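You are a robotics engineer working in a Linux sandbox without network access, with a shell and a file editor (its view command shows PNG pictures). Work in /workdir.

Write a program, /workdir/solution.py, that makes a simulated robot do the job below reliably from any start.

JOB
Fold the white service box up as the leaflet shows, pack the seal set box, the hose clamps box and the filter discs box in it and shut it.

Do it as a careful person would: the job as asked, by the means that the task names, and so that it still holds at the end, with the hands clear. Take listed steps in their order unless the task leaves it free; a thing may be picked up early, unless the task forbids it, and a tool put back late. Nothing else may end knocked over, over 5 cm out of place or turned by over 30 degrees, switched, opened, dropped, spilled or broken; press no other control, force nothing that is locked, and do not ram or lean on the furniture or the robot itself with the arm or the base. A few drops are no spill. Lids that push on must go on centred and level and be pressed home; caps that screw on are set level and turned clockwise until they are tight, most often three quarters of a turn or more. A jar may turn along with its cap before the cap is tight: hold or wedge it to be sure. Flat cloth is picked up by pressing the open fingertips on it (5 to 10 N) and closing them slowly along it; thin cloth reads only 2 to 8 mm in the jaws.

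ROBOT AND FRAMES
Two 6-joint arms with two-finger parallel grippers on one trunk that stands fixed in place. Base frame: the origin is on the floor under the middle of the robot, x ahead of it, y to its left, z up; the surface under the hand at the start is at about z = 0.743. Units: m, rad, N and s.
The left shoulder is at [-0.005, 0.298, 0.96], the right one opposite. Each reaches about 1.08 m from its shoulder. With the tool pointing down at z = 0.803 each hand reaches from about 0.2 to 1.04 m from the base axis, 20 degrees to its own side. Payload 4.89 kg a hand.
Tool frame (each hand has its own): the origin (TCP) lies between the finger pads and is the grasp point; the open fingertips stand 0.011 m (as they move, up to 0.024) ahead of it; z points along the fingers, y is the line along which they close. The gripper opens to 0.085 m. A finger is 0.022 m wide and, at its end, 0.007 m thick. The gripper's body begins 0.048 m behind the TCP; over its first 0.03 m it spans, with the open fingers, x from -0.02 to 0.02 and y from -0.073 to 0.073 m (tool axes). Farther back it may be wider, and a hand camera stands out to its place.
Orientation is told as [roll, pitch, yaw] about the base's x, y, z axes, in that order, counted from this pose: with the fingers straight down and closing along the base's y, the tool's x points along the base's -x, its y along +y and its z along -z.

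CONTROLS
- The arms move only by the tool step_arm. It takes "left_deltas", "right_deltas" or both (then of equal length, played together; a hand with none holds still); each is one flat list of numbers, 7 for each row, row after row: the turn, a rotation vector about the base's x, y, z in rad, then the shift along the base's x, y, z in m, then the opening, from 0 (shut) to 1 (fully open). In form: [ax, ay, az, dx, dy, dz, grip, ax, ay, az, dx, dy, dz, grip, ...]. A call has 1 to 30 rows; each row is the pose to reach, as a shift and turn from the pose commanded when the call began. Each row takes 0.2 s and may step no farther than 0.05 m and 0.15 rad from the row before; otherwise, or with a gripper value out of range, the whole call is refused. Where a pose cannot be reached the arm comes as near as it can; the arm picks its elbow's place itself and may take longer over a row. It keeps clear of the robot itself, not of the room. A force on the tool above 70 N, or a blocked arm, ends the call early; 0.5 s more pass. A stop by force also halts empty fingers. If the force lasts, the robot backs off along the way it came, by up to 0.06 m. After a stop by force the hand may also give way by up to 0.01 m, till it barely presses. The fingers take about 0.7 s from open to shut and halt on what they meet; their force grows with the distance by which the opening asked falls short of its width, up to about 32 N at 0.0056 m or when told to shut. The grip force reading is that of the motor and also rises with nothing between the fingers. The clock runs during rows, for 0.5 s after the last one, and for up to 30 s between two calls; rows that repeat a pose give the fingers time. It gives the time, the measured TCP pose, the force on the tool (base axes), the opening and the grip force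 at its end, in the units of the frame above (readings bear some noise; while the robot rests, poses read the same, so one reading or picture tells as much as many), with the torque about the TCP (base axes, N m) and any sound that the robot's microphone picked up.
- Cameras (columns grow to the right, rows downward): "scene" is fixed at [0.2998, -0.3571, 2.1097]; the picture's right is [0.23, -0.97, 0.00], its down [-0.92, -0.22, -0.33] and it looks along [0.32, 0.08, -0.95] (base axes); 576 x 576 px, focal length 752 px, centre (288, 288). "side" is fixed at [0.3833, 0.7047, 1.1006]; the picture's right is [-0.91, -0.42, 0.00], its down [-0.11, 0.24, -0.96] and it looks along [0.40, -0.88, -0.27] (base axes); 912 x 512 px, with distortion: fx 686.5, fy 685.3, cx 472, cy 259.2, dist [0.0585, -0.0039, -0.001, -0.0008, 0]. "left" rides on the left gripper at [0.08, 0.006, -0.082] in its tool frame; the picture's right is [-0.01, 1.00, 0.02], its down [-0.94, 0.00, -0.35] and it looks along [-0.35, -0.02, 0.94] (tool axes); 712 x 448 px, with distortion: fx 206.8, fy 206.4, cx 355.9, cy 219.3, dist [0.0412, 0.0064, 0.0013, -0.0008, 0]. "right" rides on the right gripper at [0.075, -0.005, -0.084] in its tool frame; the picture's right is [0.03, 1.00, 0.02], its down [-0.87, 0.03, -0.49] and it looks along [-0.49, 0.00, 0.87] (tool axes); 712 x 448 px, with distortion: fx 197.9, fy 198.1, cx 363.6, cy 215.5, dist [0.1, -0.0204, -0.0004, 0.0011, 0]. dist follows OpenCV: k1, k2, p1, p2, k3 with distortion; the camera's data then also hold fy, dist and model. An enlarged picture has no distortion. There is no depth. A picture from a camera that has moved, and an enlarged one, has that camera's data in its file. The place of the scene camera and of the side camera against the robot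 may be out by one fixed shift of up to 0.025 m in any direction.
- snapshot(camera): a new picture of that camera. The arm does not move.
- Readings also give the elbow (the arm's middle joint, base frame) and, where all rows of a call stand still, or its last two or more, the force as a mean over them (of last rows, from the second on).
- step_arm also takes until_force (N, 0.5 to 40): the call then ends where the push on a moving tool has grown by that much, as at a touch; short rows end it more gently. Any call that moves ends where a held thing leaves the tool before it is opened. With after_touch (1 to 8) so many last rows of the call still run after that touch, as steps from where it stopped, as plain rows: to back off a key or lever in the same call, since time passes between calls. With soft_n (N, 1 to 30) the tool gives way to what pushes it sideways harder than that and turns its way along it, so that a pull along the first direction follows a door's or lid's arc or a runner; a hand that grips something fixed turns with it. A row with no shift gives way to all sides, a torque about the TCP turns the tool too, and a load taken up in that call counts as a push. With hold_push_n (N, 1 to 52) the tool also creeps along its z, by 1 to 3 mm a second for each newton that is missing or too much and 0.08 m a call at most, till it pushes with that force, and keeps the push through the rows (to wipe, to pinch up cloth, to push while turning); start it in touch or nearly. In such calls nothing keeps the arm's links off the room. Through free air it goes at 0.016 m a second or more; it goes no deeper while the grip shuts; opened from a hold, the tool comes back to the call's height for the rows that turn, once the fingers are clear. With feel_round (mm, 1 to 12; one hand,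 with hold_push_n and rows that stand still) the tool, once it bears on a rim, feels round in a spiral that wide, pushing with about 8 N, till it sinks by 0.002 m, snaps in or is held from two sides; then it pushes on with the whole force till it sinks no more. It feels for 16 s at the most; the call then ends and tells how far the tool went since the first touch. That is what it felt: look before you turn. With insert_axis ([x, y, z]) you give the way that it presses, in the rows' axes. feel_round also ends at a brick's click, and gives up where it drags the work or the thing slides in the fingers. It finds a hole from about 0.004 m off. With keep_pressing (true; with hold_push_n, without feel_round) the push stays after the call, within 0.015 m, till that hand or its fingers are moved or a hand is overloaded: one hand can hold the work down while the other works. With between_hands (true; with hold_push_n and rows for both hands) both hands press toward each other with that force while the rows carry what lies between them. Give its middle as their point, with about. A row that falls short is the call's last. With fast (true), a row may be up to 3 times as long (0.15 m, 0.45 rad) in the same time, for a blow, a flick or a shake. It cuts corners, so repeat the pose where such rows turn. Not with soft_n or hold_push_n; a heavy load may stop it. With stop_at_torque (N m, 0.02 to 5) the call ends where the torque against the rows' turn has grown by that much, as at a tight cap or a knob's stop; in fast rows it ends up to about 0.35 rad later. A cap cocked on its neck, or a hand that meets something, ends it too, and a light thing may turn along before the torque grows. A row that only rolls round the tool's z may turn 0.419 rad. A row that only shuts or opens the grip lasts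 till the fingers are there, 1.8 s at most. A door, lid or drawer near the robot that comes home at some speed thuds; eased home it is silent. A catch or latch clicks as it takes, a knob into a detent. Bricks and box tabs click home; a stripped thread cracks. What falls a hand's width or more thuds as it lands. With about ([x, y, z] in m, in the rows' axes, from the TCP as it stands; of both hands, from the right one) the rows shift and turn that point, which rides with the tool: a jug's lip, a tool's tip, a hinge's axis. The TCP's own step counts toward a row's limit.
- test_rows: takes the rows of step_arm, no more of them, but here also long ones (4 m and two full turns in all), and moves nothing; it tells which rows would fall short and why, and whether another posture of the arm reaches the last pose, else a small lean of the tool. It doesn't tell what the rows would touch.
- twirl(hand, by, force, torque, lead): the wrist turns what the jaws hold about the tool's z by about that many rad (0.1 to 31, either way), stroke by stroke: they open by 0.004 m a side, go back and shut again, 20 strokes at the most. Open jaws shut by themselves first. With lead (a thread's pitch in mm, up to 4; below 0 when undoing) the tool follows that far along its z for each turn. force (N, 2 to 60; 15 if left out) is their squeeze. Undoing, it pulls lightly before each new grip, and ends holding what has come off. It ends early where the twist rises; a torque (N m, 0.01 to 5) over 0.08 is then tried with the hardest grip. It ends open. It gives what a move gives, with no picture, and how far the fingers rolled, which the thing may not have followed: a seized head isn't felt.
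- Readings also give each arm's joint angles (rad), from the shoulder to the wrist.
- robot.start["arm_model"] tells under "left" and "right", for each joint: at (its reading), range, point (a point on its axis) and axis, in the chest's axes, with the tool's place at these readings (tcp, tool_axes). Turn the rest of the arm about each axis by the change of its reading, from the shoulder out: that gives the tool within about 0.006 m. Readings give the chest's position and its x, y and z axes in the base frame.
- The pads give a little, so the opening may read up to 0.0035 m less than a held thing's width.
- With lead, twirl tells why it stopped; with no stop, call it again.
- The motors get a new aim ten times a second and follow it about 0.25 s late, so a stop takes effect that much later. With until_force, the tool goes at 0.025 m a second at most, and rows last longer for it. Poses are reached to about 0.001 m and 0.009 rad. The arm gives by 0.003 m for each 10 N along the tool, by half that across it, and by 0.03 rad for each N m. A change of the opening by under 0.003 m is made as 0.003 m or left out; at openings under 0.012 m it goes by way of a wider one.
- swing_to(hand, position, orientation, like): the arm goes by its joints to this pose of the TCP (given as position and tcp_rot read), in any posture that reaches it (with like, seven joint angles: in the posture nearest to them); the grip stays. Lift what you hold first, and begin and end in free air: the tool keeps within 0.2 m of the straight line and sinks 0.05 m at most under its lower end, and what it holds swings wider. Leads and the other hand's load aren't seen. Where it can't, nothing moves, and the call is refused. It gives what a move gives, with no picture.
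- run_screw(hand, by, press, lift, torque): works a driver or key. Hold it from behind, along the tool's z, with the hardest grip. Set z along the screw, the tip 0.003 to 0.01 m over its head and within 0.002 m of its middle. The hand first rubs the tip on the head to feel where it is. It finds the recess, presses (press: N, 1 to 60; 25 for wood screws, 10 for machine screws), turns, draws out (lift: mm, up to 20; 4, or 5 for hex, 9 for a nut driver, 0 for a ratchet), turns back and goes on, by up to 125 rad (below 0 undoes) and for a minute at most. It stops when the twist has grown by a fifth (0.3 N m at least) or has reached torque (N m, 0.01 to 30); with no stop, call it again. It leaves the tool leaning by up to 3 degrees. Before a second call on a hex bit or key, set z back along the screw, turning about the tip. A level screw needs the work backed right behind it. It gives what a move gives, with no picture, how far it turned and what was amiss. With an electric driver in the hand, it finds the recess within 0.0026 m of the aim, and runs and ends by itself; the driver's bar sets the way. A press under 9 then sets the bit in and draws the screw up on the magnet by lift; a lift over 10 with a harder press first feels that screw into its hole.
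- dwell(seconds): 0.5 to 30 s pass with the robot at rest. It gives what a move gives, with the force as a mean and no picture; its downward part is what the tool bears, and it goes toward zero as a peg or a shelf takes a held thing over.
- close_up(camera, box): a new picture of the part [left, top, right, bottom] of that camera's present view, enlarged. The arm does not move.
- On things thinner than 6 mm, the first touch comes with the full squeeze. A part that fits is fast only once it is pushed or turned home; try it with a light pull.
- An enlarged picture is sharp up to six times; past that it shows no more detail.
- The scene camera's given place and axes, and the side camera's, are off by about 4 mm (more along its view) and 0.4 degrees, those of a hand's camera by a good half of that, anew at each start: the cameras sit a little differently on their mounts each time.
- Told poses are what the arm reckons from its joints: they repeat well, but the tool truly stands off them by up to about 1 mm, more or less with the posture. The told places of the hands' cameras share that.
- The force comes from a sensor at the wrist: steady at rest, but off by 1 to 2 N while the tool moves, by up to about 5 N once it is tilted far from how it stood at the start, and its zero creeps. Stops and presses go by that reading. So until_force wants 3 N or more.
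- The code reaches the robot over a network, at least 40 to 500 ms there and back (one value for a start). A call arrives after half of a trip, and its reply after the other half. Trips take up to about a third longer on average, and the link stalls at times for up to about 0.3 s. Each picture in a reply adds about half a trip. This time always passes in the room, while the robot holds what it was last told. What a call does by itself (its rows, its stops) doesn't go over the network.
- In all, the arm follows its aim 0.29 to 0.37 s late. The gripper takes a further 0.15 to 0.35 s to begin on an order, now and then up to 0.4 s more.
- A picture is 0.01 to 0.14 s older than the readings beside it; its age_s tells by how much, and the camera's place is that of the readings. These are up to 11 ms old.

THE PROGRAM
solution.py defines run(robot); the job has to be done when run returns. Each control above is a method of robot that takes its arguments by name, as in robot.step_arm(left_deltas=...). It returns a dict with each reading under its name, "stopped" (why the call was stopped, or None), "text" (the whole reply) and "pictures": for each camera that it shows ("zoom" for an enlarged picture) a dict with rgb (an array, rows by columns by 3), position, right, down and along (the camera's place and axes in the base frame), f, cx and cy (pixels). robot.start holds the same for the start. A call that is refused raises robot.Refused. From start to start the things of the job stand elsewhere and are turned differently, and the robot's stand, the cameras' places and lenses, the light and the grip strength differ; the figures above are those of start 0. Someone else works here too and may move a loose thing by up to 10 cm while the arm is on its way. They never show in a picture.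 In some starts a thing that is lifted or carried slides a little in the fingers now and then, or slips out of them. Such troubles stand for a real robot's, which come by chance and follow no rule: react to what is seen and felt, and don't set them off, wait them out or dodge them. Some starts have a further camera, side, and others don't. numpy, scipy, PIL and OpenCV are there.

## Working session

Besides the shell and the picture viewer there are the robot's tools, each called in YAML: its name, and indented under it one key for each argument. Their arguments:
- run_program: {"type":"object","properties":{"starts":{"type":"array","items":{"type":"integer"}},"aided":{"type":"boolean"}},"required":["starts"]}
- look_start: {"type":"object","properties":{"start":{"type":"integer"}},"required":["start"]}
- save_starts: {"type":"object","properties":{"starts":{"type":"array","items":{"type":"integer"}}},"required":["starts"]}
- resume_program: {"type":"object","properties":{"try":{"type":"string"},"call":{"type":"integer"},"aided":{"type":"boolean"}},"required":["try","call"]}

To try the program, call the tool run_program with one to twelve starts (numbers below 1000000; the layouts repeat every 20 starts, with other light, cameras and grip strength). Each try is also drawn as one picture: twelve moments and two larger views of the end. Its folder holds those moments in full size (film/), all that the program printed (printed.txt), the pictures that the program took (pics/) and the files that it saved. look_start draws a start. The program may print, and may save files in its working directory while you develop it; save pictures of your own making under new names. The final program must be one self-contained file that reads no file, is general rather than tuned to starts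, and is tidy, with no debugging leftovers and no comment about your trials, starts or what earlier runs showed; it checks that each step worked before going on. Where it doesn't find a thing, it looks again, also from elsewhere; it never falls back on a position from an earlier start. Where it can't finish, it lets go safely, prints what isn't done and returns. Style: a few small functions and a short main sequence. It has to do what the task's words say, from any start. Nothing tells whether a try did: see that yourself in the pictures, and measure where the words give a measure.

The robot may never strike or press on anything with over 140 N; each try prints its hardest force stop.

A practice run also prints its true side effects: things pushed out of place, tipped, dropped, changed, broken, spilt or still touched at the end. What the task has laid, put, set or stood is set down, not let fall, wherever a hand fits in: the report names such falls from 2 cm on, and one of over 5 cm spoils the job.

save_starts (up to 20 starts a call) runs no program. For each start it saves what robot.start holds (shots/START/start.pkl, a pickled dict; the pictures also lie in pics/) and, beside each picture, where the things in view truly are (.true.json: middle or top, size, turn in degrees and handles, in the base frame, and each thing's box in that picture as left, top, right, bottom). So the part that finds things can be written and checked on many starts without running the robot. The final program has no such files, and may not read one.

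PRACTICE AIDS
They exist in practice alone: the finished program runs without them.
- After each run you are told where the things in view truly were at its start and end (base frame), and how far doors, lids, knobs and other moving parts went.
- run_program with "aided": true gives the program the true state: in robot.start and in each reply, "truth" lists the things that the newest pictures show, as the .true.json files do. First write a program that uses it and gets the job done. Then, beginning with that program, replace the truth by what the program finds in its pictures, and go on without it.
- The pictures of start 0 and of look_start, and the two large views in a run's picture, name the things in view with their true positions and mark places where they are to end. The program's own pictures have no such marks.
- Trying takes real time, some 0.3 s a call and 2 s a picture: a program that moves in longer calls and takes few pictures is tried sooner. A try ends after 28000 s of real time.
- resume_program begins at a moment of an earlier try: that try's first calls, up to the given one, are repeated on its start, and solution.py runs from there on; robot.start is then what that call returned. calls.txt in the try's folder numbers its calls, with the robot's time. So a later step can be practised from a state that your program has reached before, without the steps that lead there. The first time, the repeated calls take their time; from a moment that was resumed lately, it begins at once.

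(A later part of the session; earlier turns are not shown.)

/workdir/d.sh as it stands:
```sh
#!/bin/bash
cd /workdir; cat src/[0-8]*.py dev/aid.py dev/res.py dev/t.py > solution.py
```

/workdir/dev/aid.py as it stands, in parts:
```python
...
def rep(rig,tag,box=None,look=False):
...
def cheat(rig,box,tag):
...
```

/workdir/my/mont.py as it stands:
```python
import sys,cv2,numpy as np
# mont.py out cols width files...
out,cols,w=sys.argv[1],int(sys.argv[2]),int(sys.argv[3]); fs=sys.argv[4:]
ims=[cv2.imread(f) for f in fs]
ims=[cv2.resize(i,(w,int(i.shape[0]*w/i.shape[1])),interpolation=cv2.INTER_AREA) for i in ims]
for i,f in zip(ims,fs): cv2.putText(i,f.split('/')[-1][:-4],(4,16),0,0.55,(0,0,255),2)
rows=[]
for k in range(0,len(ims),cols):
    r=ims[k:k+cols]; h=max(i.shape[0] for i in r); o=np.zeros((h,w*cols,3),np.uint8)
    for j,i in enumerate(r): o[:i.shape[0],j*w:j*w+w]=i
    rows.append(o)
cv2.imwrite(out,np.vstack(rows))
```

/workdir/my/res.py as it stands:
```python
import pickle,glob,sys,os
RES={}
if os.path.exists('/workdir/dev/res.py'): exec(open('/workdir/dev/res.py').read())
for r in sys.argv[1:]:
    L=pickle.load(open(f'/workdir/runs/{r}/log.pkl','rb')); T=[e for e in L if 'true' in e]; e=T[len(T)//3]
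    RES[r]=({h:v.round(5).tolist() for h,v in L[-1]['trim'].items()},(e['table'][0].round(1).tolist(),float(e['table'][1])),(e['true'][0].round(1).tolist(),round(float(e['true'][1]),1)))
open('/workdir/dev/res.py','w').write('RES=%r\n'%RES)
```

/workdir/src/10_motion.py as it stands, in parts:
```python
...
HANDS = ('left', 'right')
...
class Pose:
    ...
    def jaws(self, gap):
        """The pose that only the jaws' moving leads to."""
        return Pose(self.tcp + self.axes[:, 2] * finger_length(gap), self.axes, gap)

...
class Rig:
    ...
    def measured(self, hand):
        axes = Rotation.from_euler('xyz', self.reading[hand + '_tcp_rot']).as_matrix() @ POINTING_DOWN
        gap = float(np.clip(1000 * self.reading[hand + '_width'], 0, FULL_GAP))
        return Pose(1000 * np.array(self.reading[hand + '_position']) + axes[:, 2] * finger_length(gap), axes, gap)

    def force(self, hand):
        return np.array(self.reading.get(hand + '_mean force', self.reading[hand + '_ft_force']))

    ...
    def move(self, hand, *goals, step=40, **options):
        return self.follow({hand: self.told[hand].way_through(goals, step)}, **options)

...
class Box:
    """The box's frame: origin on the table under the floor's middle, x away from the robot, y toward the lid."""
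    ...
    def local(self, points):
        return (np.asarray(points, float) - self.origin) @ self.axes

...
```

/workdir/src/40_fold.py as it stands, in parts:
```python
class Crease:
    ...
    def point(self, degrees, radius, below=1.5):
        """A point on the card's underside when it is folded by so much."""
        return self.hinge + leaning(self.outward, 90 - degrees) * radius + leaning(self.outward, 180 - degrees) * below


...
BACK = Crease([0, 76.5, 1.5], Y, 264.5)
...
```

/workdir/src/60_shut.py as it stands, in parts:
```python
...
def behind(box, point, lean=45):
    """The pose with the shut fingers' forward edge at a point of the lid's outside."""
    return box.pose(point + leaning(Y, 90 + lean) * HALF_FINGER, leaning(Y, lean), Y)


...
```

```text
truly, at the start (base frame, m): white service box middle [0.666, -0.093, 0.742], turned 21.0 degrees; seal set box middle [0.548, -0.517, 0.75], turned -119.0 degrees; white service box inside top [0.666, -0.091, 0.744], turned 21.0 degrees; hose clamps box middle [0.516, -0.298, 0.75], turned -124.0 degrees; filter discs box middle [0.642, -0.378, 0.75], turned 89.0 degrees; white service box left back ear middle [0.514, -0.04, 0.742], turned to 0.0 degrees (shut 90.0, open 0.0); white service box back wall middle [0.628, 0.01, 0.742], turned to -0.0 degrees (shut 90.0, open 0.0); white service box left side middle [0.55, -0.137, 0.742], turned to 0.0 degrees (shut 90.0, open 0.0); white service box left lid wing middle [0.485, 0.071, 0.742], turned to 0.0 degrees (shut 90.0, open 0.0); white service box lid middle [0.591, 0.107, 0.742], turned to -0.0 degrees (shut 90.0, open 0.0); white service box left front ear middle [0.587, -0.233, 0.742], turned to -0.0 degrees (shut 90.0, open 0.0); white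 service box right back ear middle [0.746, 0.047, 0.742], turned to 0.0 degrees (shut 90.0, open 0.0); white service box front wall middle [0.705, -0.195, 0.742], turned to -0.0 degrees (shut 90.0, open 0.0); white service box right side middle [0.782, -0.049, 0.742], turned to -0.0 degrees (shut 90.0, open 0.0); white service box right lid wing middle [0.694, 0.15, 0.742], turned to 0.0 degrees (shut 90.0, open 0.0); white service box lid flap middle [0.556, 0.2, 0.742], turned to -0.0 degrees (shut 90.0, open 0.0)
truly, at the end (base frame, m): white service box middle [0.639, 0.027, 0.742], turned -10.0 degrees; seal set box middle [0.59, 0.038, 0.753], turned 80.0 degrees; white service box inside top [0.64, 0.029, 0.744], turned -10.0 degrees; hose clamps box middle [0.672, 0.055, 0.753], turned -10.0 degrees; filter discs box middle [0.661, -0.002, 0.753], turned -100.0 degrees; white service box lid middle [0.641, 0.034, 0.805], turned to 93.5 degrees (shut 90.0, open 0.0); white service box back wall middle [0.653, 0.103, 0.775], turned to 88.2 degrees (shut 90.0, open 0.0); white service box left back ear middle [0.592, 0.109, 0.775], turned to 91.1 degrees (shut 90.0, open 0.0); white service box right back ear middle [0.713, 0.087, 0.775], turned to 91.1 degrees (shut 90.0, open 0.0); white service box left lid wing middle [0.557, 0.046, 0.781], turned to 95.2 degrees (shut 90.0, open 0.0); white service box right lid wing middle [0.724, 0.016, 0.781], turned to 95.1 degrees (shut 90.0, open 0.0); white service box wall top middle [0.626, -0.045, 0.807], turned to 91.9 degrees (shut 90.0, open 0.0); white service box left side middle [0.55, 0.043, 0.775], turned to 90.2 degrees (shut 90.0, open 0.0); white service box right side middle [0.73, 0.011, 0.775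], turned to 90.0 degrees (shut 90.0, open 0.0); white service box lid flap middle [0.628, -0.037, 0.775], turned to 86.4 degrees (shut 90.0, open 0.0); white service box inner wall middle [0.627, -0.042, 0.775], turned to 87.4 degrees (shut 90.0, open 0.0)
truly, parts that move: white service box left back ear turns from 90 (shut) to 0 (open) degrees: 0 at the start, -34.2 to 159.4 on the way, 91.1 at the end; white service box back wall turns from 90 (shut) to 0 (open) degrees: -0 at the start, -0 to 90.4 on the way, 88.2 at the end; white service box left side turns from 90 (shut) to 0 (open) degrees: 0 at the start, 0 to 148.6 on the way, 90.2 at the end; white service box left lid wing turns from 90 (shut) to 0 (open) degrees: 0 at the start, 0 to 161.8 on the way, 95.2 at the end; white service box lid turns from 90 (shut) to 0 (open) degrees: -0 at the start, -0 to 93.5 on the way, 93.5 at the end; white service box left front ear turns from 90 (shut) to 0 (open) degrees: -0 at the start, -34.3 to 158.8 on the way, 89.6 at the end; white service box right back ear turns from 90 (shut) to 0 (open) degrees: 0 at the start, -29.8 to 160.4 on the way, 91.1 at the end; white service box front wall turns from 90 (shut) to 0 (open) degrees: -0 at the start, -0 to 90.5 on the way, 89.6 at the end
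The box is folded, packed and shut.

start 119: the program ran to its end; ended at 1300 s after 478 calls; force stops 0; side effects: none; picture: runs/096_start119/film.png
truly, at the start (base frame, m): white service box middle [0.748, 0.003, 0.751], turned -11.0 degrees; seal set box middle [0.729, -0.309, 0.759], turned 50.0 degrees; white service box inside top [0.748, 0.005, 0.753], turned -11.0 degrees; hose clamps box middle [0.617, -0.396, 0.759], turned -98.0 degrees; filter discs box middle [0.885, -0.276, 0.758], turned 67.0 degrees; white service box left back ear middle [0.646, 0.128, 0.751], turned to 0.0 degrees (shut 90.0, open 0.0); white service box left side middle [0.626, 0.027, 0.751], turned to -0.0 degrees (shut 90.0, open 0.0); white service box left lid wing middle [0.68, 0.237, 0.751], turned to 0.0 degrees (shut 90.0, open 0.0); white service box left front ear middle [0.606, -0.074, 0.751], turned to -0.0 degrees (shut 90.0, open 0.0); white service box inner wall middle [0.713, -0.174, 0.751], turned to -0.0 degrees (shut 90.0, open 0.0); white service box back wall middle [0.769, 0.11, 0.751], turned to -0.0 degrees (shut 90.0, open 0.0); white service box wall top middle [0.72, -0.14, 0.751], turned to -0.0 degrees (shut 90.0, open 0.0); white service box lid middle [0.789, 0.212, 0.751], turned to -0.0 degrees (shut 90.0, open 0.0); white service box front wall middle [0.727, -0.104, 0.751], turned to -0.0 degrees (shut 90.0, open 0.0); white service box right front ear middle [0.85, -0.122, 0.751], turned to -0.0 degrees (shut 90.0, open 0.0); white service box lid flap middle [0.808, 0.31, 0.751], turned to -0.0 degrees (shut 90.0, open 0.0)
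truly, at the end (base frame, m): white service box middle [0.691, 0.015, 0.751], turned -7.0 degrees; seal set box middle [0.641, 0.022, 0.762], turned -96.0 degrees; white service box inside top [0.691, 0.017, 0.753], turned -7.0 degrees; hose clamps box middle [0.719, 0.045, 0.762], turned -7.0 degrees; filter discs box middle [0.711, -0.014, 0.761], turned -97.0 degrees; white service box lid middle [0.692, 0.022, 0.814], turned to 93.6 degrees (shut 90.0, open 0.0); white service box back wall middle [0.7, 0.092, 0.784], turned to 88.2 degrees (shut 90.0, open 0.0); white service box left back ear middle [0.638, 0.095, 0.784], turned to 90.3 degrees (shut 90.0, open 0.0); white service box right back ear middle [0.761, 0.081, 0.784], turned to 90.0 degrees (shut 90.0, open 0.0); white service box wall top middle [0.682, -0.058, 0.816], turned to 89.9 degrees (shut 90.0, open 0.0); white service box left lid wing middle [0.607, 0.029, 0.789], turned to 95.8 degrees (shut 90.0, open 0.0); white service box right lid wing middle [0.775, 0.01, 0.789], turned to 95.2 degrees (shut 90.0, open 0.0); white service box left side middle [0.6, 0.026, 0.784], turned to 90.1 degrees (shut 90.0, open 0.0); white service box right side middle [0.782, 0.005, 0.784], turned to 89.6 degrees (shut 90.0, open 0.0); white service box lid flap middle [0.683, -0.049, 0.784], turned to 86.3 degrees (shut 90.0, open 0.0); white service box front wall middle [0.682, -0.061, 0.784], turned to 89.6 degrees (shut 90.0, open 0.0)
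truly, parts that move: white service box left back ear turns from 90 (shut) to 0 (open) degrees: 0 at the start, -46.9 to 158.9 on the way, 90.3 at the end; white service box left side turns from 90 (shut) to 0 (open) degrees: -0 at the start, -0 to 151.8 on the way, 90.1 at the end; white service box left lid wing turns from 90 (shut) to 0 (open) degrees: 0 at the start, 0 to 162.7 on the way, 95.8 at the end; white service box left front ear turns from 90 (shut) to 0 (open) degrees: -0 at the start, -46.9 to 159.9 on the way, 89.6 at the end; white service box inner wall turns from 90 (shut) to 0 (open) degrees: -0 at the start, -0 to 109.4 on the way, 89.5 at the end; white service box back wall turns from 90 (shut) to 0 (open) degrees: -0 at the start, -0 to 90.4 on the way, 88.2 at the end; white service box wall top turns from 90 (shut) to 0 (open) degrees: -0 at the start, -0 to 97.6 on the way, 89.9 at the end; white service box lid turns from 90 (shut) to 0 (open) degrees: -0 at the start, -0 to 93.6 on the way, 93.6 at the end
The box is folded, packed and shut.

start 120: the program ran to its end; ended at 1310 s after 519 calls; force stops 1, the hardest at 70 N; side effects: none; picture: runs/096_start120/film.png
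truly, at the start (base frame, m): white service box middle [0.679, -0.151, 0.745], turned -32.0 degrees; seal set box middle [0.77, -0.555, 0.752], turned -166.0 degrees; white service box inside top [0.68, -0.149, 0.746], turned -32.0 degrees; hose clamps box middle [0.725, -0.455, 0.753], turned 131.0 degrees; filter discs box middle [0.6, -0.465, 0.752], turned 48.0 degrees; white service box left back ear middle [0.627, 0.002, 0.745], turned to 0.0 degrees (shut 90.0, open 0.0); white service box left side middle [0.573, -0.086, 0.745], turned to -0.0 degrees (shut 90.0, open 0.0); white service box left lid wing middle [0.698, 0.092, 0.745], turned to 0.0 degrees (shut 90.0, open 0.0); white service box back wall middle [0.736, -0.058, 0.745], turned to -0.0 degrees (shut 90.0, open 0.0); white service box lid middle [0.791, 0.031, 0.745], turned to -0.0 degrees (shut 90.0, open 0.0); white service box left front ear middle [0.519, -0.173, 0.745], turned to -0.0 degrees (shut 90.0, open 0.0); white service box front wall middle [0.621, -0.244, 0.745], turned to -0.0 degrees (shut 90.0, open 0.0); white service box right back ear middle [0.838, -0.129, 0.745], turned to 0.0 degrees (shut 90.0, open 0.0); white service box lid flap middle [0.843, 0.115, 0.745], turned to -0.0 degrees (shut 90.0, open 0.0); white service box wall top middle [0.602, -0.274, 0.745], turned to -0.0 degrees (shut 90.0, open 0.0); white service box right side middle [0.784, -0.216, 0.745], turned to -0.0 degrees (shut 90.0, open 0.0)
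truly, at the end (base frame, m): white service box middle [0.622, -0.211, 0.745], turned -13.0 degrees; seal set box middle [0.573, -0.186, 0.755], turned -102.0 degrees; white service box inside top [0.622, -0.209, 0.746], turned -13.0 degrees; hose clamps box middle [0.654, -0.17, 0.756], turned 161.0 degrees; filter discs box middle [0.644, -0.224, 0.755], turned -109.0 degrees; white service box lid flap middle [0.684, 0.069, 0.812], turned to 61.9 degrees (shut 90.0, open 0.0); white service box wall top middle [0.606, -0.283, 0.81], turned to 90.4 degrees (shut 90.0, open 0.0); white service box right lid wing middle [0.749, -0.028, 0.807], turned to 96.3 degrees (shut 90.0, open 0.0); white service box left lid wing middle [0.584, 0.009, 0.807], turned to 96.0 degrees (shut 90.0, open 0.0); white service box inner wall middle [0.606, -0.279, 0.778], turned to 89.0 degrees (shut 90.0, open 0.0); white service box front wall middle [0.605, -0.286, 0.778], turned to 89.6 degrees (shut 90.0, open 0.0); white service box lid middle [0.666, -0.011, 0.782], turned to -25.7 degrees (shut 90.0, open 0.0); white service box left front ear middle [0.545, -0.269, 0.778], turned to 89.6 degrees (shut 90.0, open 0.0); white service box right front ear middle [0.666, -0.296, 0.778], turned to 89.6 degrees (shut 90.0, open 0.0); white service box left side middle [0.532, -0.191, 0.778], turned to 89.3 degrees (shut 90.0, open 0.0); white service box right side middle [0.711, -0.231, 0.778], turned to 89.3 degrees (shut 90.0, open 0.0)
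truly, parts that move: white service box left back ear turns from 90 (shut) to 0 (open) degrees: 0 at the start, -35 to 160.6 on the way, 93 at the end; white service box left side turns from 90 (shut) to 0 (open) degrees: -0 at the start, -0 to 148.8 on the way, 89.3 at the end; white service box left lid wing turns from 90 (shut) to 0 (open) degrees: 0 at the start, 0 to 163.6 on the way, 96 at the end; white service box back wall turns from 90 (shut) to 0 (open) degrees: -0 at the start, -0 to 90.4 on the way, 49.8 at the end; white service box lid turns from 90 (shut) to 0 (open) degrees: -0 at the start, -25.7 to -0 on the way, -25.7 at the end; white service box left front ear turns from 90 (shut) to 0 (open) degrees: -0 at the start, -35.1 to 159.8 on the way, 89.6 at the end; white service box front wall turns from 90 (shut) to 0 (open) degrees: -0 at the start, -0 to 90.5 on the way, 89.6 at the end; white service box right back ear turns from 90 (shut) to 0 (open) degrees: 0 at the start, -36.8 to 160.5 on the way, 91.5 at the end
The try to shut the lid broke off: stopped in row 22 (right hand): the force on the tool passed its limit at 70 N (the readings are from after the stop); the commanded pose is now the measured one.
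The box is folded, packed and shut.

start 121: the program ran to its end; ended at 1122 s after 427 calls; force stops 0; side effects: none; picture: runs/096_start121/film.png
truly, at the start (base frame, m): white service box middle [0.452, -0.092, 0.741], turned -25.0 degrees; seal set box middle [0.629, -0.43, 0.748], turned -105.0 degrees; white service box inside top [0.453, -0.091, 0.742], turned -25.0 degrees; hose clamps box middle [0.481, -0.509, 0.748], turned -125.0 degrees; filter discs box middle [0.547, -0.635, 0.749], turned 88.0 degrees; white service box back wall middle [0.498, 0.007, 0.741], turned to -0.0 degrees (shut 90.0, open 0.0); white service box right side middle [0.564, -0.145, 0.741], turned to -0.0 degrees (shut 90.0, open 0.0); white service box left side middle [0.34, -0.039, 0.741], turned to -0.0 degrees (shut 90.0, open 0.0); white service box right back ear middle [0.608, -0.052, 0.741], turned to 0.0 degrees (shut 90.0, open 0.0); white service box front wall middle [0.405, -0.191, 0.741], turned to -0.0 degrees (shut 90.0, open 0.0); white service box left back ear middle [0.384, 0.053, 0.741], turned to 0.0 degrees (shut 90.0, open 0.0); white service box inner wall middle [0.375, -0.256, 0.741], turned to -0.0 degrees (shut 90.0, open 0.0); white service box wall top middle [0.39, -0.224, 0.741], turned to -0.0 degrees (shut 90.0, open 0.0); white service box right front ear middle [0.52, -0.238, 0.741], turned to -0.0 degrees (shut 90.0, open 0.0); white service box lid middle [0.543, 0.101, 0.741], turned to -0.0 degrees (shut 90.0, open 0.0); white service box left front ear middle [0.296, -0.132, 0.741], turned to -0.0 degrees (shut 90.0, open 0.0)
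truly, at the end (base frame, m): white service box middle [0.461, -0.075, 0.741], turned -5.0 degrees; seal set box middle [0.411, -0.069, 0.751], turned 86.0 degrees; white service box inside top [0.462, -0.073, 0.742], turned -5.0 degrees; hose clamps box middle [0.494, -0.04, 0.751], turned -5.0 degrees; filter discs box middle [0.483, -0.102, 0.752], turned -96.0 degrees; white service box lid middle [0.462, -0.068, 0.804], turned to 93.4 degrees (shut 90.0, open 0.0); white service box back wall middle [0.468, 0.002, 0.773], turned to 88.2 degrees (shut 90.0, open 0.0); white service box left back ear middle [0.406, 0.003, 0.773], turned to 90.0 degrees (shut 90.0, open 0.0); white service box right back ear middle [0.53, -0.008, 0.773], turned to 89.9 degrees (shut 90.0, open 0.0); white service box left lid wing middle [0.377, -0.063, 0.779], turned to 94.7 degrees (shut 90.0, open 0.0); white service box right lid wing middle [0.546, -0.079, 0.779], turned to 95.1 degrees (shut 90.0, open 0.0); white service box wall top middle [0.455, -0.148, 0.806], turned to 91.2 degrees (shut 90.0, open 0.0); white service box left side middle [0.37, -0.067, 0.773], turned to 89.6 degrees (shut 90.0, open 0.0); white service box right side middle [0.553, -0.083, 0.773], turned to 89.6 degrees (shut 90.0, open 0.0); white service box lid flap middle [0.455, -0.14, 0.774], turned to 86.6 degrees (shut 90.0, open 0.0); white service box inner wall middle [0.455, -0.145, 0.773], turned to 88.1 degrees (shut 90.0, open 0.0)
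truly, parts that move: white service box back wall turns from 90 (shut) to 0 (open) degrees: -0 at the start, -0 to 90.4 on the way, 88.2 at the end; white service box right side turns from 90 (shut) to 0 (open) degrees: -0 at the start, -0 to 148.8 on the way, 89.6 at the end; white service box left side turns from 90 (shut) to 0 (open) degrees: -0 at the start, -0 to 150.2 on the way, 89.6 at the end; white service box right back ear turns from 90 (shut) to 0 (open) degrees: 0 at the start, -34.8 to 158.9 on the way, 89.9 at the end; white service box front wall turns from 90 (shut) to 0 (open) degrees: -0 at the start, -0 to 90.4 on the way, 89.6 at the end; white service box left back ear turns from 90 (shut) to 0 (open) degrees: 0 at the start, -40.8 to 160.5 on the way, 90 at the end; white service box inner wall turns from 90 (shut) to 0 (open) degrees: -0 at the start, -0 to 102.1 on the way, 88.1 at the end; white service box wall top turns from 90 (shut) to 0 (open) degrees: -0 at the start, -0 to 97.7 on the way, 91.2 at the end
The box is folded, packed and shut.
```

```bash
cd /workdir; P=runs/096_start120/pics; ls $P | grep png | tail -16 | tr '\n' ' '; python3 my/mont.py /tmp/m.png 3 600 $(ls $P/*.png | tail -12); tail -62 runs/096_start120/calls.txt | awk '{printf "%s:%s:%s ", $1,$2,substr($4,1,2)}'
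```

```text
488_right.png 490_right.png 492_right.png 515_left.png 516_right.png 522_right.png 527_left.png 533_left.png 534_right.png 540_left.png 543_left.png 545_left.png 551_left.png 552_right.png 571_left.png 573_left.png 458:1140.0:st 459:1141.2:st 460:1141.3:sn 461:1141.5:sn 462:1146.1:st 463:1148.3:st 464:1149.7:st 465:1151.9:st 466:1156.1:st 467:1156.2:sn 468:1158.1:st 469:1160.9:st 470:1163.9:st 471:1164.0:sn 472:1167.2:st 473:1171.6:st 474:1173.4:st 475:1174.8:st 476:1175.7:st 477:1175.8:sn 478:1176.0:sn 479:1181.2:st 480:1186.1:st 481:1190.7:st 482:1195.4:st 483:1198.4:st 484:1198.5:sn 485:1221.7:st 486:1221.8:sn 487:1224.1:st 488:1224.2:sn 489:1227.3:st 490:1231.7:st 491:1233.5:st 492:1234.9:st 493:1235.8:st 494:1236.0:sn 495:1236.1:sn 496:1241.2:st 497:1247.4:st 498:1250.2:st 499:1253.5:st 500:1258.4:st 501:1261.6:st 502:1266.2:st 503:1270.5:st 504:1272.5:st 505:1274.5:st 506:1275.9:st 507:1279.5:st 508:1281.2:st 509:1287.8:dw 510:1292.2:st 511:1296.8:st 512:1301.0:st 513:1301.1:sn 514:1303.5:st 515:1303.6:sn 516:1305.0:st 517:1306.8:st 518:1308.2:st 519:1310.0:st 
```

View /tmp/m.png

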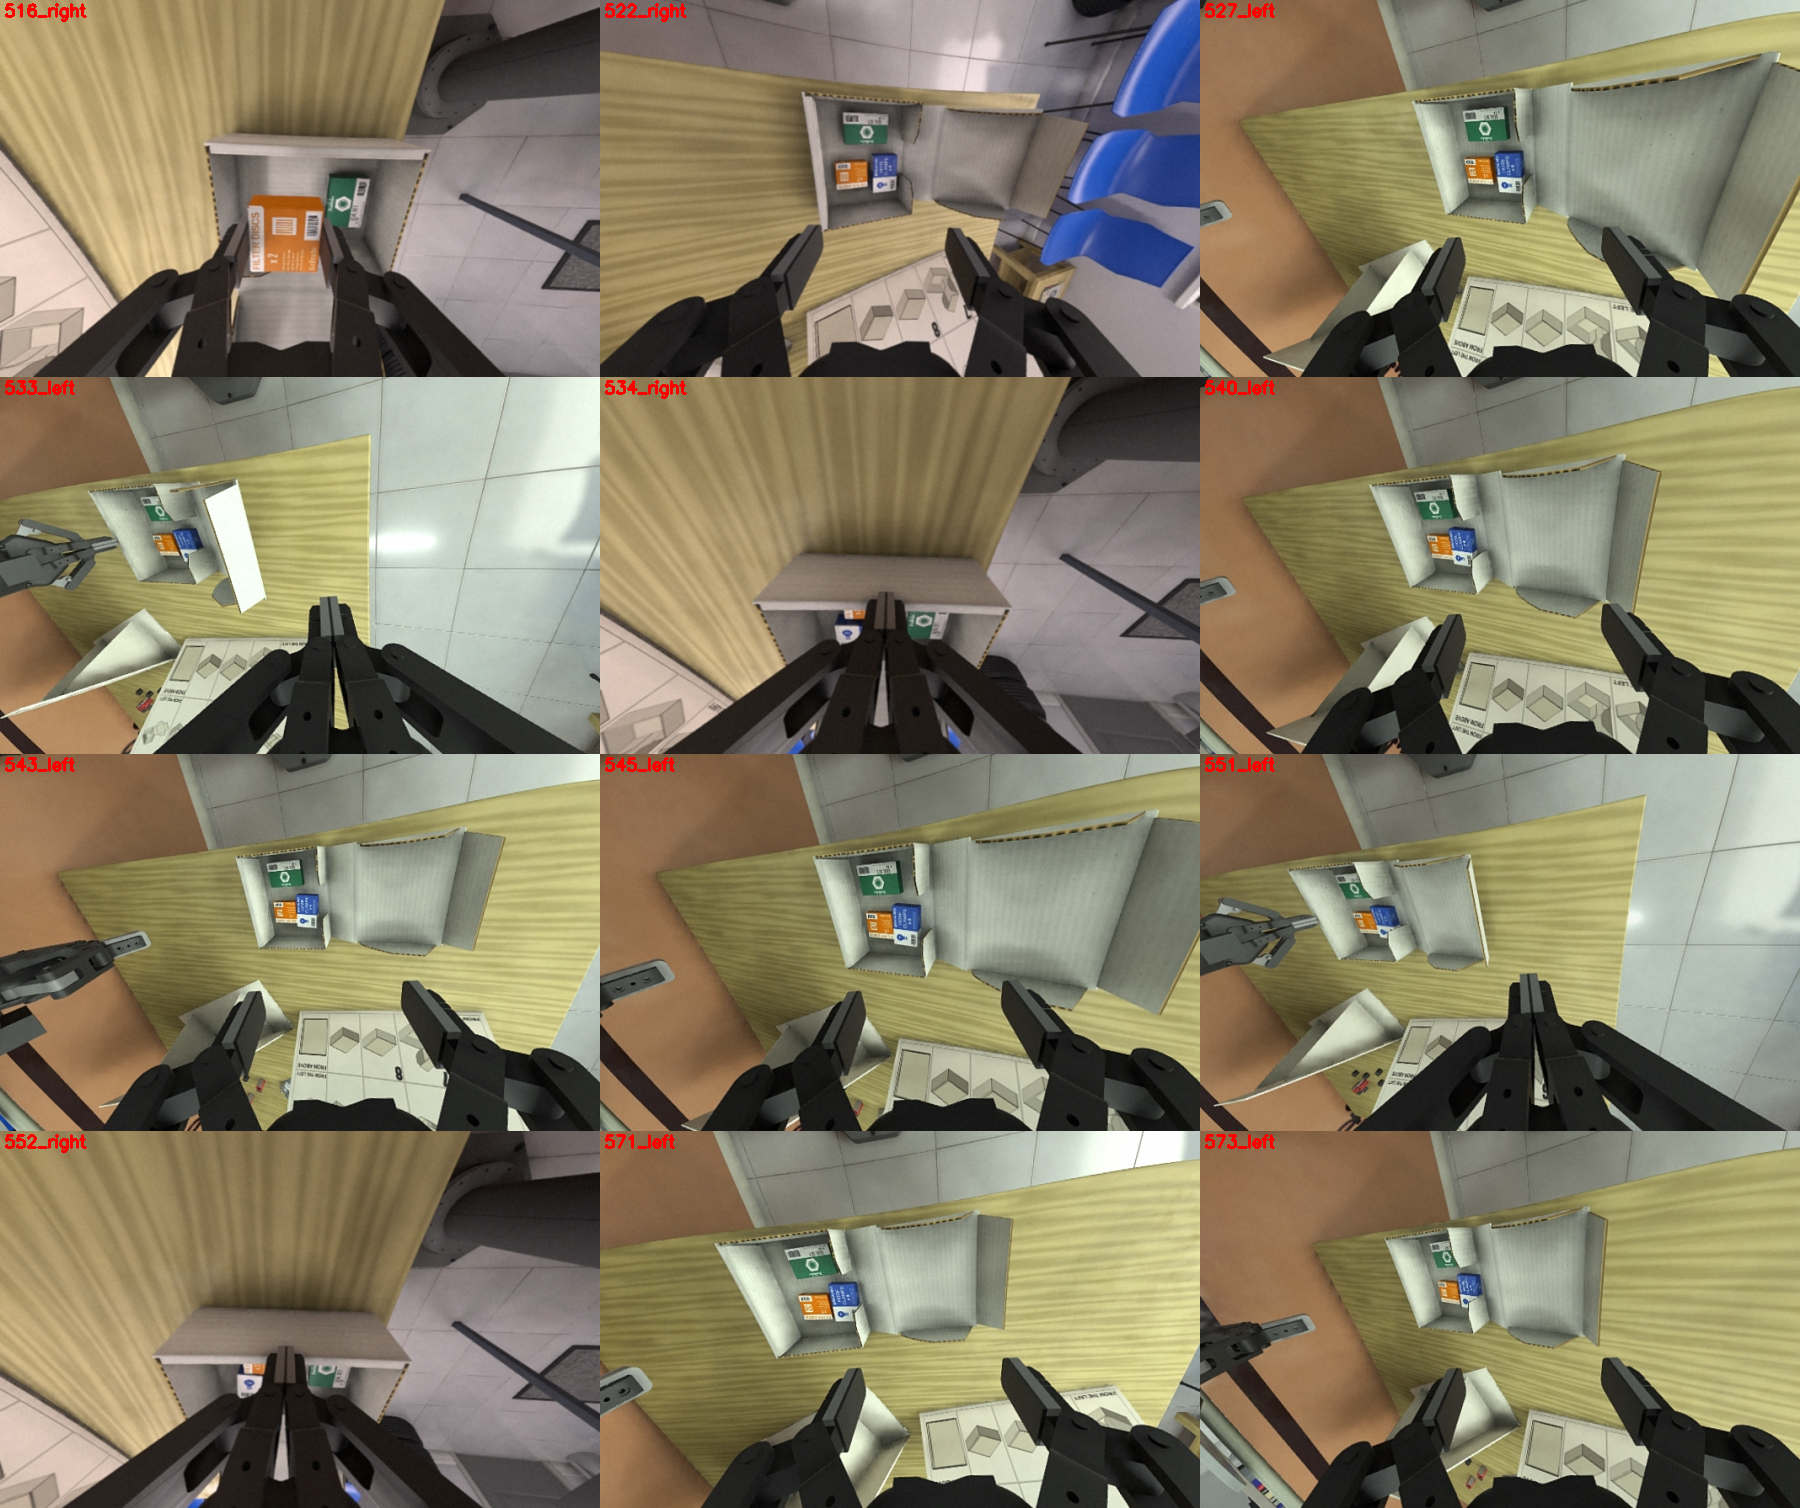

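```bash
cd /workdir; cat > dev/t.py <<'E'
def trial(rig):
    for c in ('scene','left','right'): rig.robot.snapshot(camera=c)
    b=TRUTH['B']; box=Box(np.array(b['centre'])*1000-[0,0,1.5],b['yaw'])
    t=cheat(rig,box,'x'); print(t.origin,t.heading,t.folds)
    for h in HANDS: rig.told[h]=rig.told[h].jaws(0); print(h,t.local(rig.measured(h).tip))
    print(t.local(behind(t, BACK.point(12, 235), 30).tip))
    rep(rig,'start',t)
    way=[behind(t, BACK.point(a, np.interp(a, [40, 55, 80], [190, 145, 100]))) for a in np.linspace(14, 91, 26)]
    for k in range(0,26,3):
        rig.move('left',*way[k:k+3]); rep(rig,'k%d'%k,t,('scene','left'))
        if np.linalg.norm(rig.force('left'))>15: break
E
./d.sh
```

```text
(no output)
```

resume_program:
  try: "096_start120"
  call: 479
  aided: true

```text
start 120: the program ran to its end; ended at 1197 s after 31 calls; force stops 0; side effects: kit pack roll is still touched; kit pack lid is still touched; picture: runs/097_start120/film.png
truly, at the start (base frame, m): white service box middle [0.679, -0.151, 0.745], turned -32.0 degrees; seal set box middle [0.77, -0.555, 0.752], turned -166.0 degrees; white service box inside top [0.68, -0.149, 0.746], turned -32.0 degrees; hose clamps box middle [0.725, -0.455, 0.753], turned 131.0 degrees; filter discs box middle [0.6, -0.465, 0.752], turned 48.0 degrees; white service box left back ear middle [0.627, 0.002, 0.745], turned to 0.0 degrees (shut 90.0, open 0.0); white service box left side middle [0.573, -0.086, 0.745], turned to -0.0 degrees (shut 90.0, open 0.0); white service box left lid wing middle [0.698, 0.092, 0.745], turned to 0.0 degrees (shut 90.0, open 0.0); white service box back wall middle [0.736, -0.058, 0.745], turned to -0.0 degrees (shut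 90.0, open 0.0); white service box lid middle [0.791, 0.031, 0.745], turned to -0.0 degrees (shut 90.0, open 0.0); white service box left front ear middle [0.519, -0.173, 0.745], turned to -0.0 degrees (shut 90.0, open 0.0); white service box front wall middle [0.621, -0.244, 0.745], turned to -0.0 degrees (shut 90.0, open 0.0); white service box right back ear middle [0.838, -0.129, 0.745], turned to 0.0 degrees (shut 90.0, open 0.0); white service box lid flap middle [0.843, 0.115, 0.745], turned to -0.0 degrees (shut 90.0, open 0.0); white service box wall top middle [0.602, -0.274, 0.745], turned to -0.0 degrees (shut 90.0, open 0.0); white service box right side middle [0.784, -0.216, 0.745], turned to -0.0 degrees (shut 90.0, open 0.0)
truly, at the end (base frame, m): white service box middle [0.69, 0.059, 0.745], turned -14.0 degrees; seal set box middle [0.642, 0.074, 0.755], turned -104.0 degrees; white service box inside top [0.691, 0.06, 0.747], turned -14.0 degrees; hose clamps box middle [0.726, 0.086, 0.756], turned 165.0 degrees; filter discs box middle [0.709, 0.029, 0.755], turned -105.0 degrees; white service box wall top middle [0.672, -0.013, 0.81], turned to 89.7 degrees (shut 90.0, open 0.0); white service box lid middle [0.707, 0.124, 0.881], turned to 6.7 degrees (shut 90.0, open 0.0); white service box front wall middle [0.671, -0.016, 0.778], turned to 89.6 degrees (shut 90.0, open 0.0); white service box inner wall middle [0.673, -0.009, 0.778], turned to 89.7 degrees (shut 90.0, open 0.0); white service box left front ear middle [0.612, 0.003, 0.778], turned to 89.6 degrees (shut 90.0, open 0.0); white service box right front ear middle [0.733, -0.028, 0.778], turned to 89.6 degrees (shut 90.0, open 0.0); white service box right lid wing middle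 [0.783, 0.079, 0.882], turned to 96.3 degrees (shut 90.0, open 0.0); white service box left lid wing middle [0.619, 0.121, 0.882], turned to 96.0 degrees (shut 90.0, open 0.0); white service box lid flap middle [0.698, 0.09, 0.962], turned to 62.1 degrees (shut 90.0, open 0.0); white service box back wall middle [0.709, 0.133, 0.778], turned to 90.4 degrees (shut 90.0, open 0.0); white service box right back ear middle [0.769, 0.113, 0.778], turned to 92.5 degrees (shut 90.0, open 0.0)
truly, parts that move: white service box left back ear turns from 90 (shut) to 0 (open) degrees: 0 at the start, -35 to 160.6 on the way, 92.5 at the end; white service box left side turns from 90 (shut) to 0 (open) degrees: -0 at the start, -0 to 148.8 on the way, 89.2 at the end; white service box left lid wing turns from 90 (shut) to 0 (open) degrees: 0 at the start, 0 to 163.6 on the way, 96 at the end; white service box back wall turns from 90 (shut) to 0 (open) degrees: -0 at the start, -0 to 90.4 on the way, 90.4 at the end; white service box lid turns from 90 (shut) to 0 (open) degrees: -0 at the start, -0.6 to 6.7 on the way, 6.7 at the end; white service box left front ear turns from 90 (shut) to 0 (open) degrees: -0 at the start, -35.1 to 159.8 on the way, 89.6 at the end; white service box front wall turns from 90 (shut) to 0 (open) degrees: -0 at the start, -0 to 90.5 on the way, 89.6 at the end; white service box right back ear turns from 90 (shut) to 0 (open) degrees: 0 at the start, -36.8 to 160.5 on the way, 92.5 at the end
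```

```bash
cd /workdir; grep -v '^ *$' runs/097_start120/printed.txt | cut -c1-400; P=runs/097_start120/pics;  python3 my/mont.py /tmp/m.png 4 450 $(ls $P/*.png | head -16)
```

```text
[688.6  52.  769.1] -14.400786816142341 {'front': 89.6, 'top': 89.7, 'inner': 89.7, 'lid': -0.6, 'flap': 62.1, ('side', -1): 89.2, ('wing', -1): 96.1, ('ear', -1, -1): 89.6, ('side', 1): 89.2, ('wing', 1): 96.4, ('ear', 1, -1): 89.6, 'floor': 0, 'back': 0}
left [ -0.1 323.4  16.6]
right [ -1.  -70.5  41. ]
[ -0.  316.2  43.4]
[3] start t=1181 FL [ 1.  -0.8  0. ] FR [-2.1 -1.7 18.1] sL=89 sR=89 efL=90 efR=90 fw=90 wt=90 iw=90 lid=-1 wL=96 wR=96 flap=62 B=([0.69, 0.059, 0.745], -14.0, 0)
[6] k0 t=1183 FL [ 1.1 -0.8 -0.7] FR [-1.8 -0.7 17.8] 
[9] k3 t=1185 FL [ 1.2 -0.5 -0.7] FR [-1.6 -1.1 17.8] 
[12] k6 t=1187 FL [ 1.1 -0.7 -0.8] FR [-1.9 -0.8 17.6] lid=0
[15] k9 t=1188 FL [ 1.3 -0.4 -0.4] FR [-1.8 -0.8 18.1] lid=1
[18] k12 t=1190 FL [ 1.2 -0.1 -0.1] FR [-1.7 -0.7 17.6] lid=2
[21] k15 t=1192 FL [ 1.1 -0.2 -0.2] FR [-1.5 -0.8 17.6] bw=71 lid=3
[24] k18 t=1194 FL [ 1.  -0.   0.3] FR [-1.8 -1.  17.8] ebL=92 bw=80
[27] k21 t=1195 FL [ 1.5  0.2 -0.1] FR [-1.8 -1.2 18.1] bw=87 lid=4
[30] k24 t=1197 FL [ 1.1  0.9 -0.1] FR [-1.6 -1.5 17.9] ebR=92 bw=90 lid=7
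[31] END t=1197 FL [ 1.3  0.6 -0.1] FR [-1.9 -1.1 17.9] 
```

View /tmp/m.png

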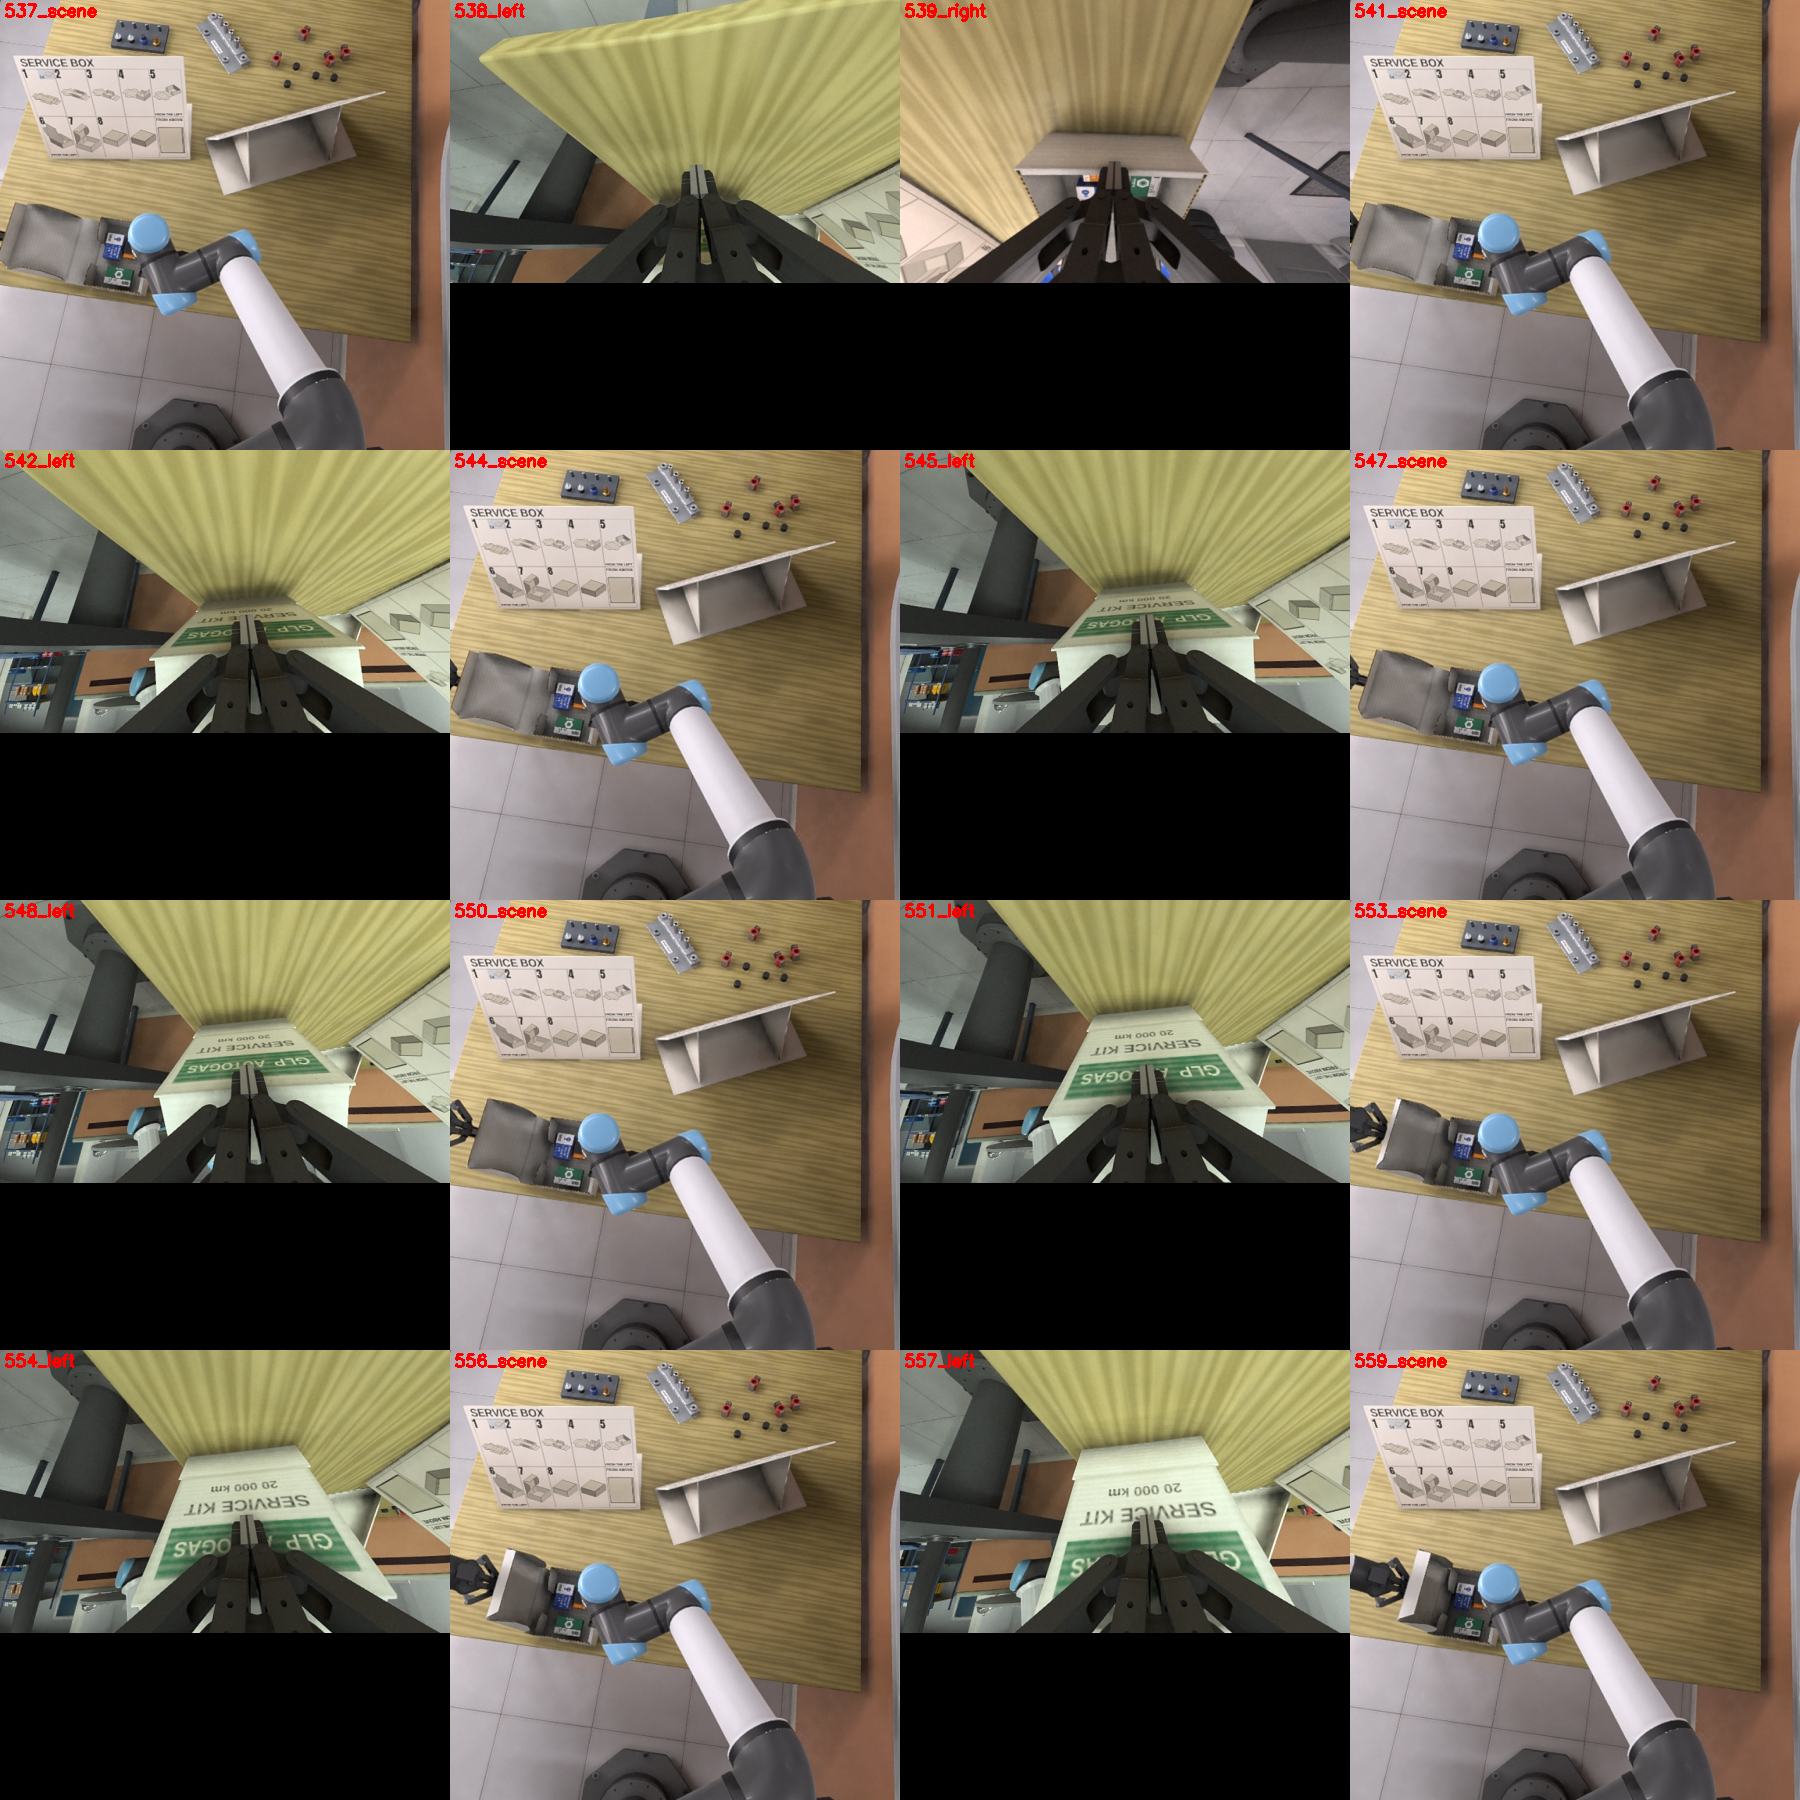

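```bash
cd /workdir; ls runs/096_start120/pics | head -8 | tr '\n' ' '; cat > dev/t.py <<'E'
def trial(rig):
    t=Box([690.3,58.7,743.0],-14.4)
    for h in HANDS: rig.told[h]=rig.told[h].jaws(0); print(h,t.local(rig.measured(h).tip))
    way=[behind(t, BACK.point(a, np.interp(a, [40, 55, 80], [190, 145, 100]))) for a in np.linspace(14, 91, 26)]
    for k in range(0,26,2):
        rig.move('left',*way[k:k+2]); rep(rig,'k%d'%k,t,('scene',))
        print('     tip',t.local(rig.measured('left').tip)[1:],'lid hinge',t.local(np.array(TRUTH['B lid']['pivot'])*1000)[1:],'flap hinge',t.local(np.array(TRUTH['B lid flap']['pivot'])*1000)[1:], 'in tool',(np.array(TRUTH['B lid flap']['pivot'])*1000-rig.measured('left').tip)@rig.measured('left').axes)
        if np.linalg.norm(rig.force('left'))>8: break
E
./d.sh; grep -n -A22 "def hand_spheres" src/*.py | cut -d- -f3- | head -30
```

```text
000_left.json 000_left.png 000_right.json 000_right.png 000_scene.json 000_scene.png 000_side.json 000_side.png src/20_sight.py:86:def hand_spheres(pose, with_camera):
    """Spheres that wrap a hand: their middles and radii."""
    half = pose.gap / 2
    parts = [(0, 0, 115, 46), (0, 0, 170, 55), (0, 0, 250, 75)] + [(80, 0, 120, 35)] * with_camera
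    for side in (1, -1):
        parts += [(0, side * (half + 4), 8, 17), (0, side * (half + 5), 30, 18),
                  (0, side * (0.8 * half + 20), 58, 26), (0, side * (0.3 * half + 40), 90, 32)]
    parts = np.array(parts)
    return pose.tip + (parts[:, :3] * [1, 1, -1]) @ pose.axes.T, parts[:, 3]


class View:
    """A picture with its camera, and the hands that stand in its way."""

    def __init__(self, rig, camera, picture):
        self.camera, self.picture = camera, picture
        self.logs = np.log(cv2.GaussianBlur(picture['rgb'].astype(np.float32), (0, 0), 0.7) + 12)
        self.position = 1000 * np.array(picture['position'], float)
        self.axes = np.column_stack([picture[name] for name in ('right', 'down', 'along')])
        self.correct(rig.trim.get(camera, np.zeros(6)))
        spheres = [hand_spheres(rig.measured(hand), hand != camera) for hand in HANDS]
        self.middles, self.radii = (np.concatenate(part) for part in zip(*spheres))
```

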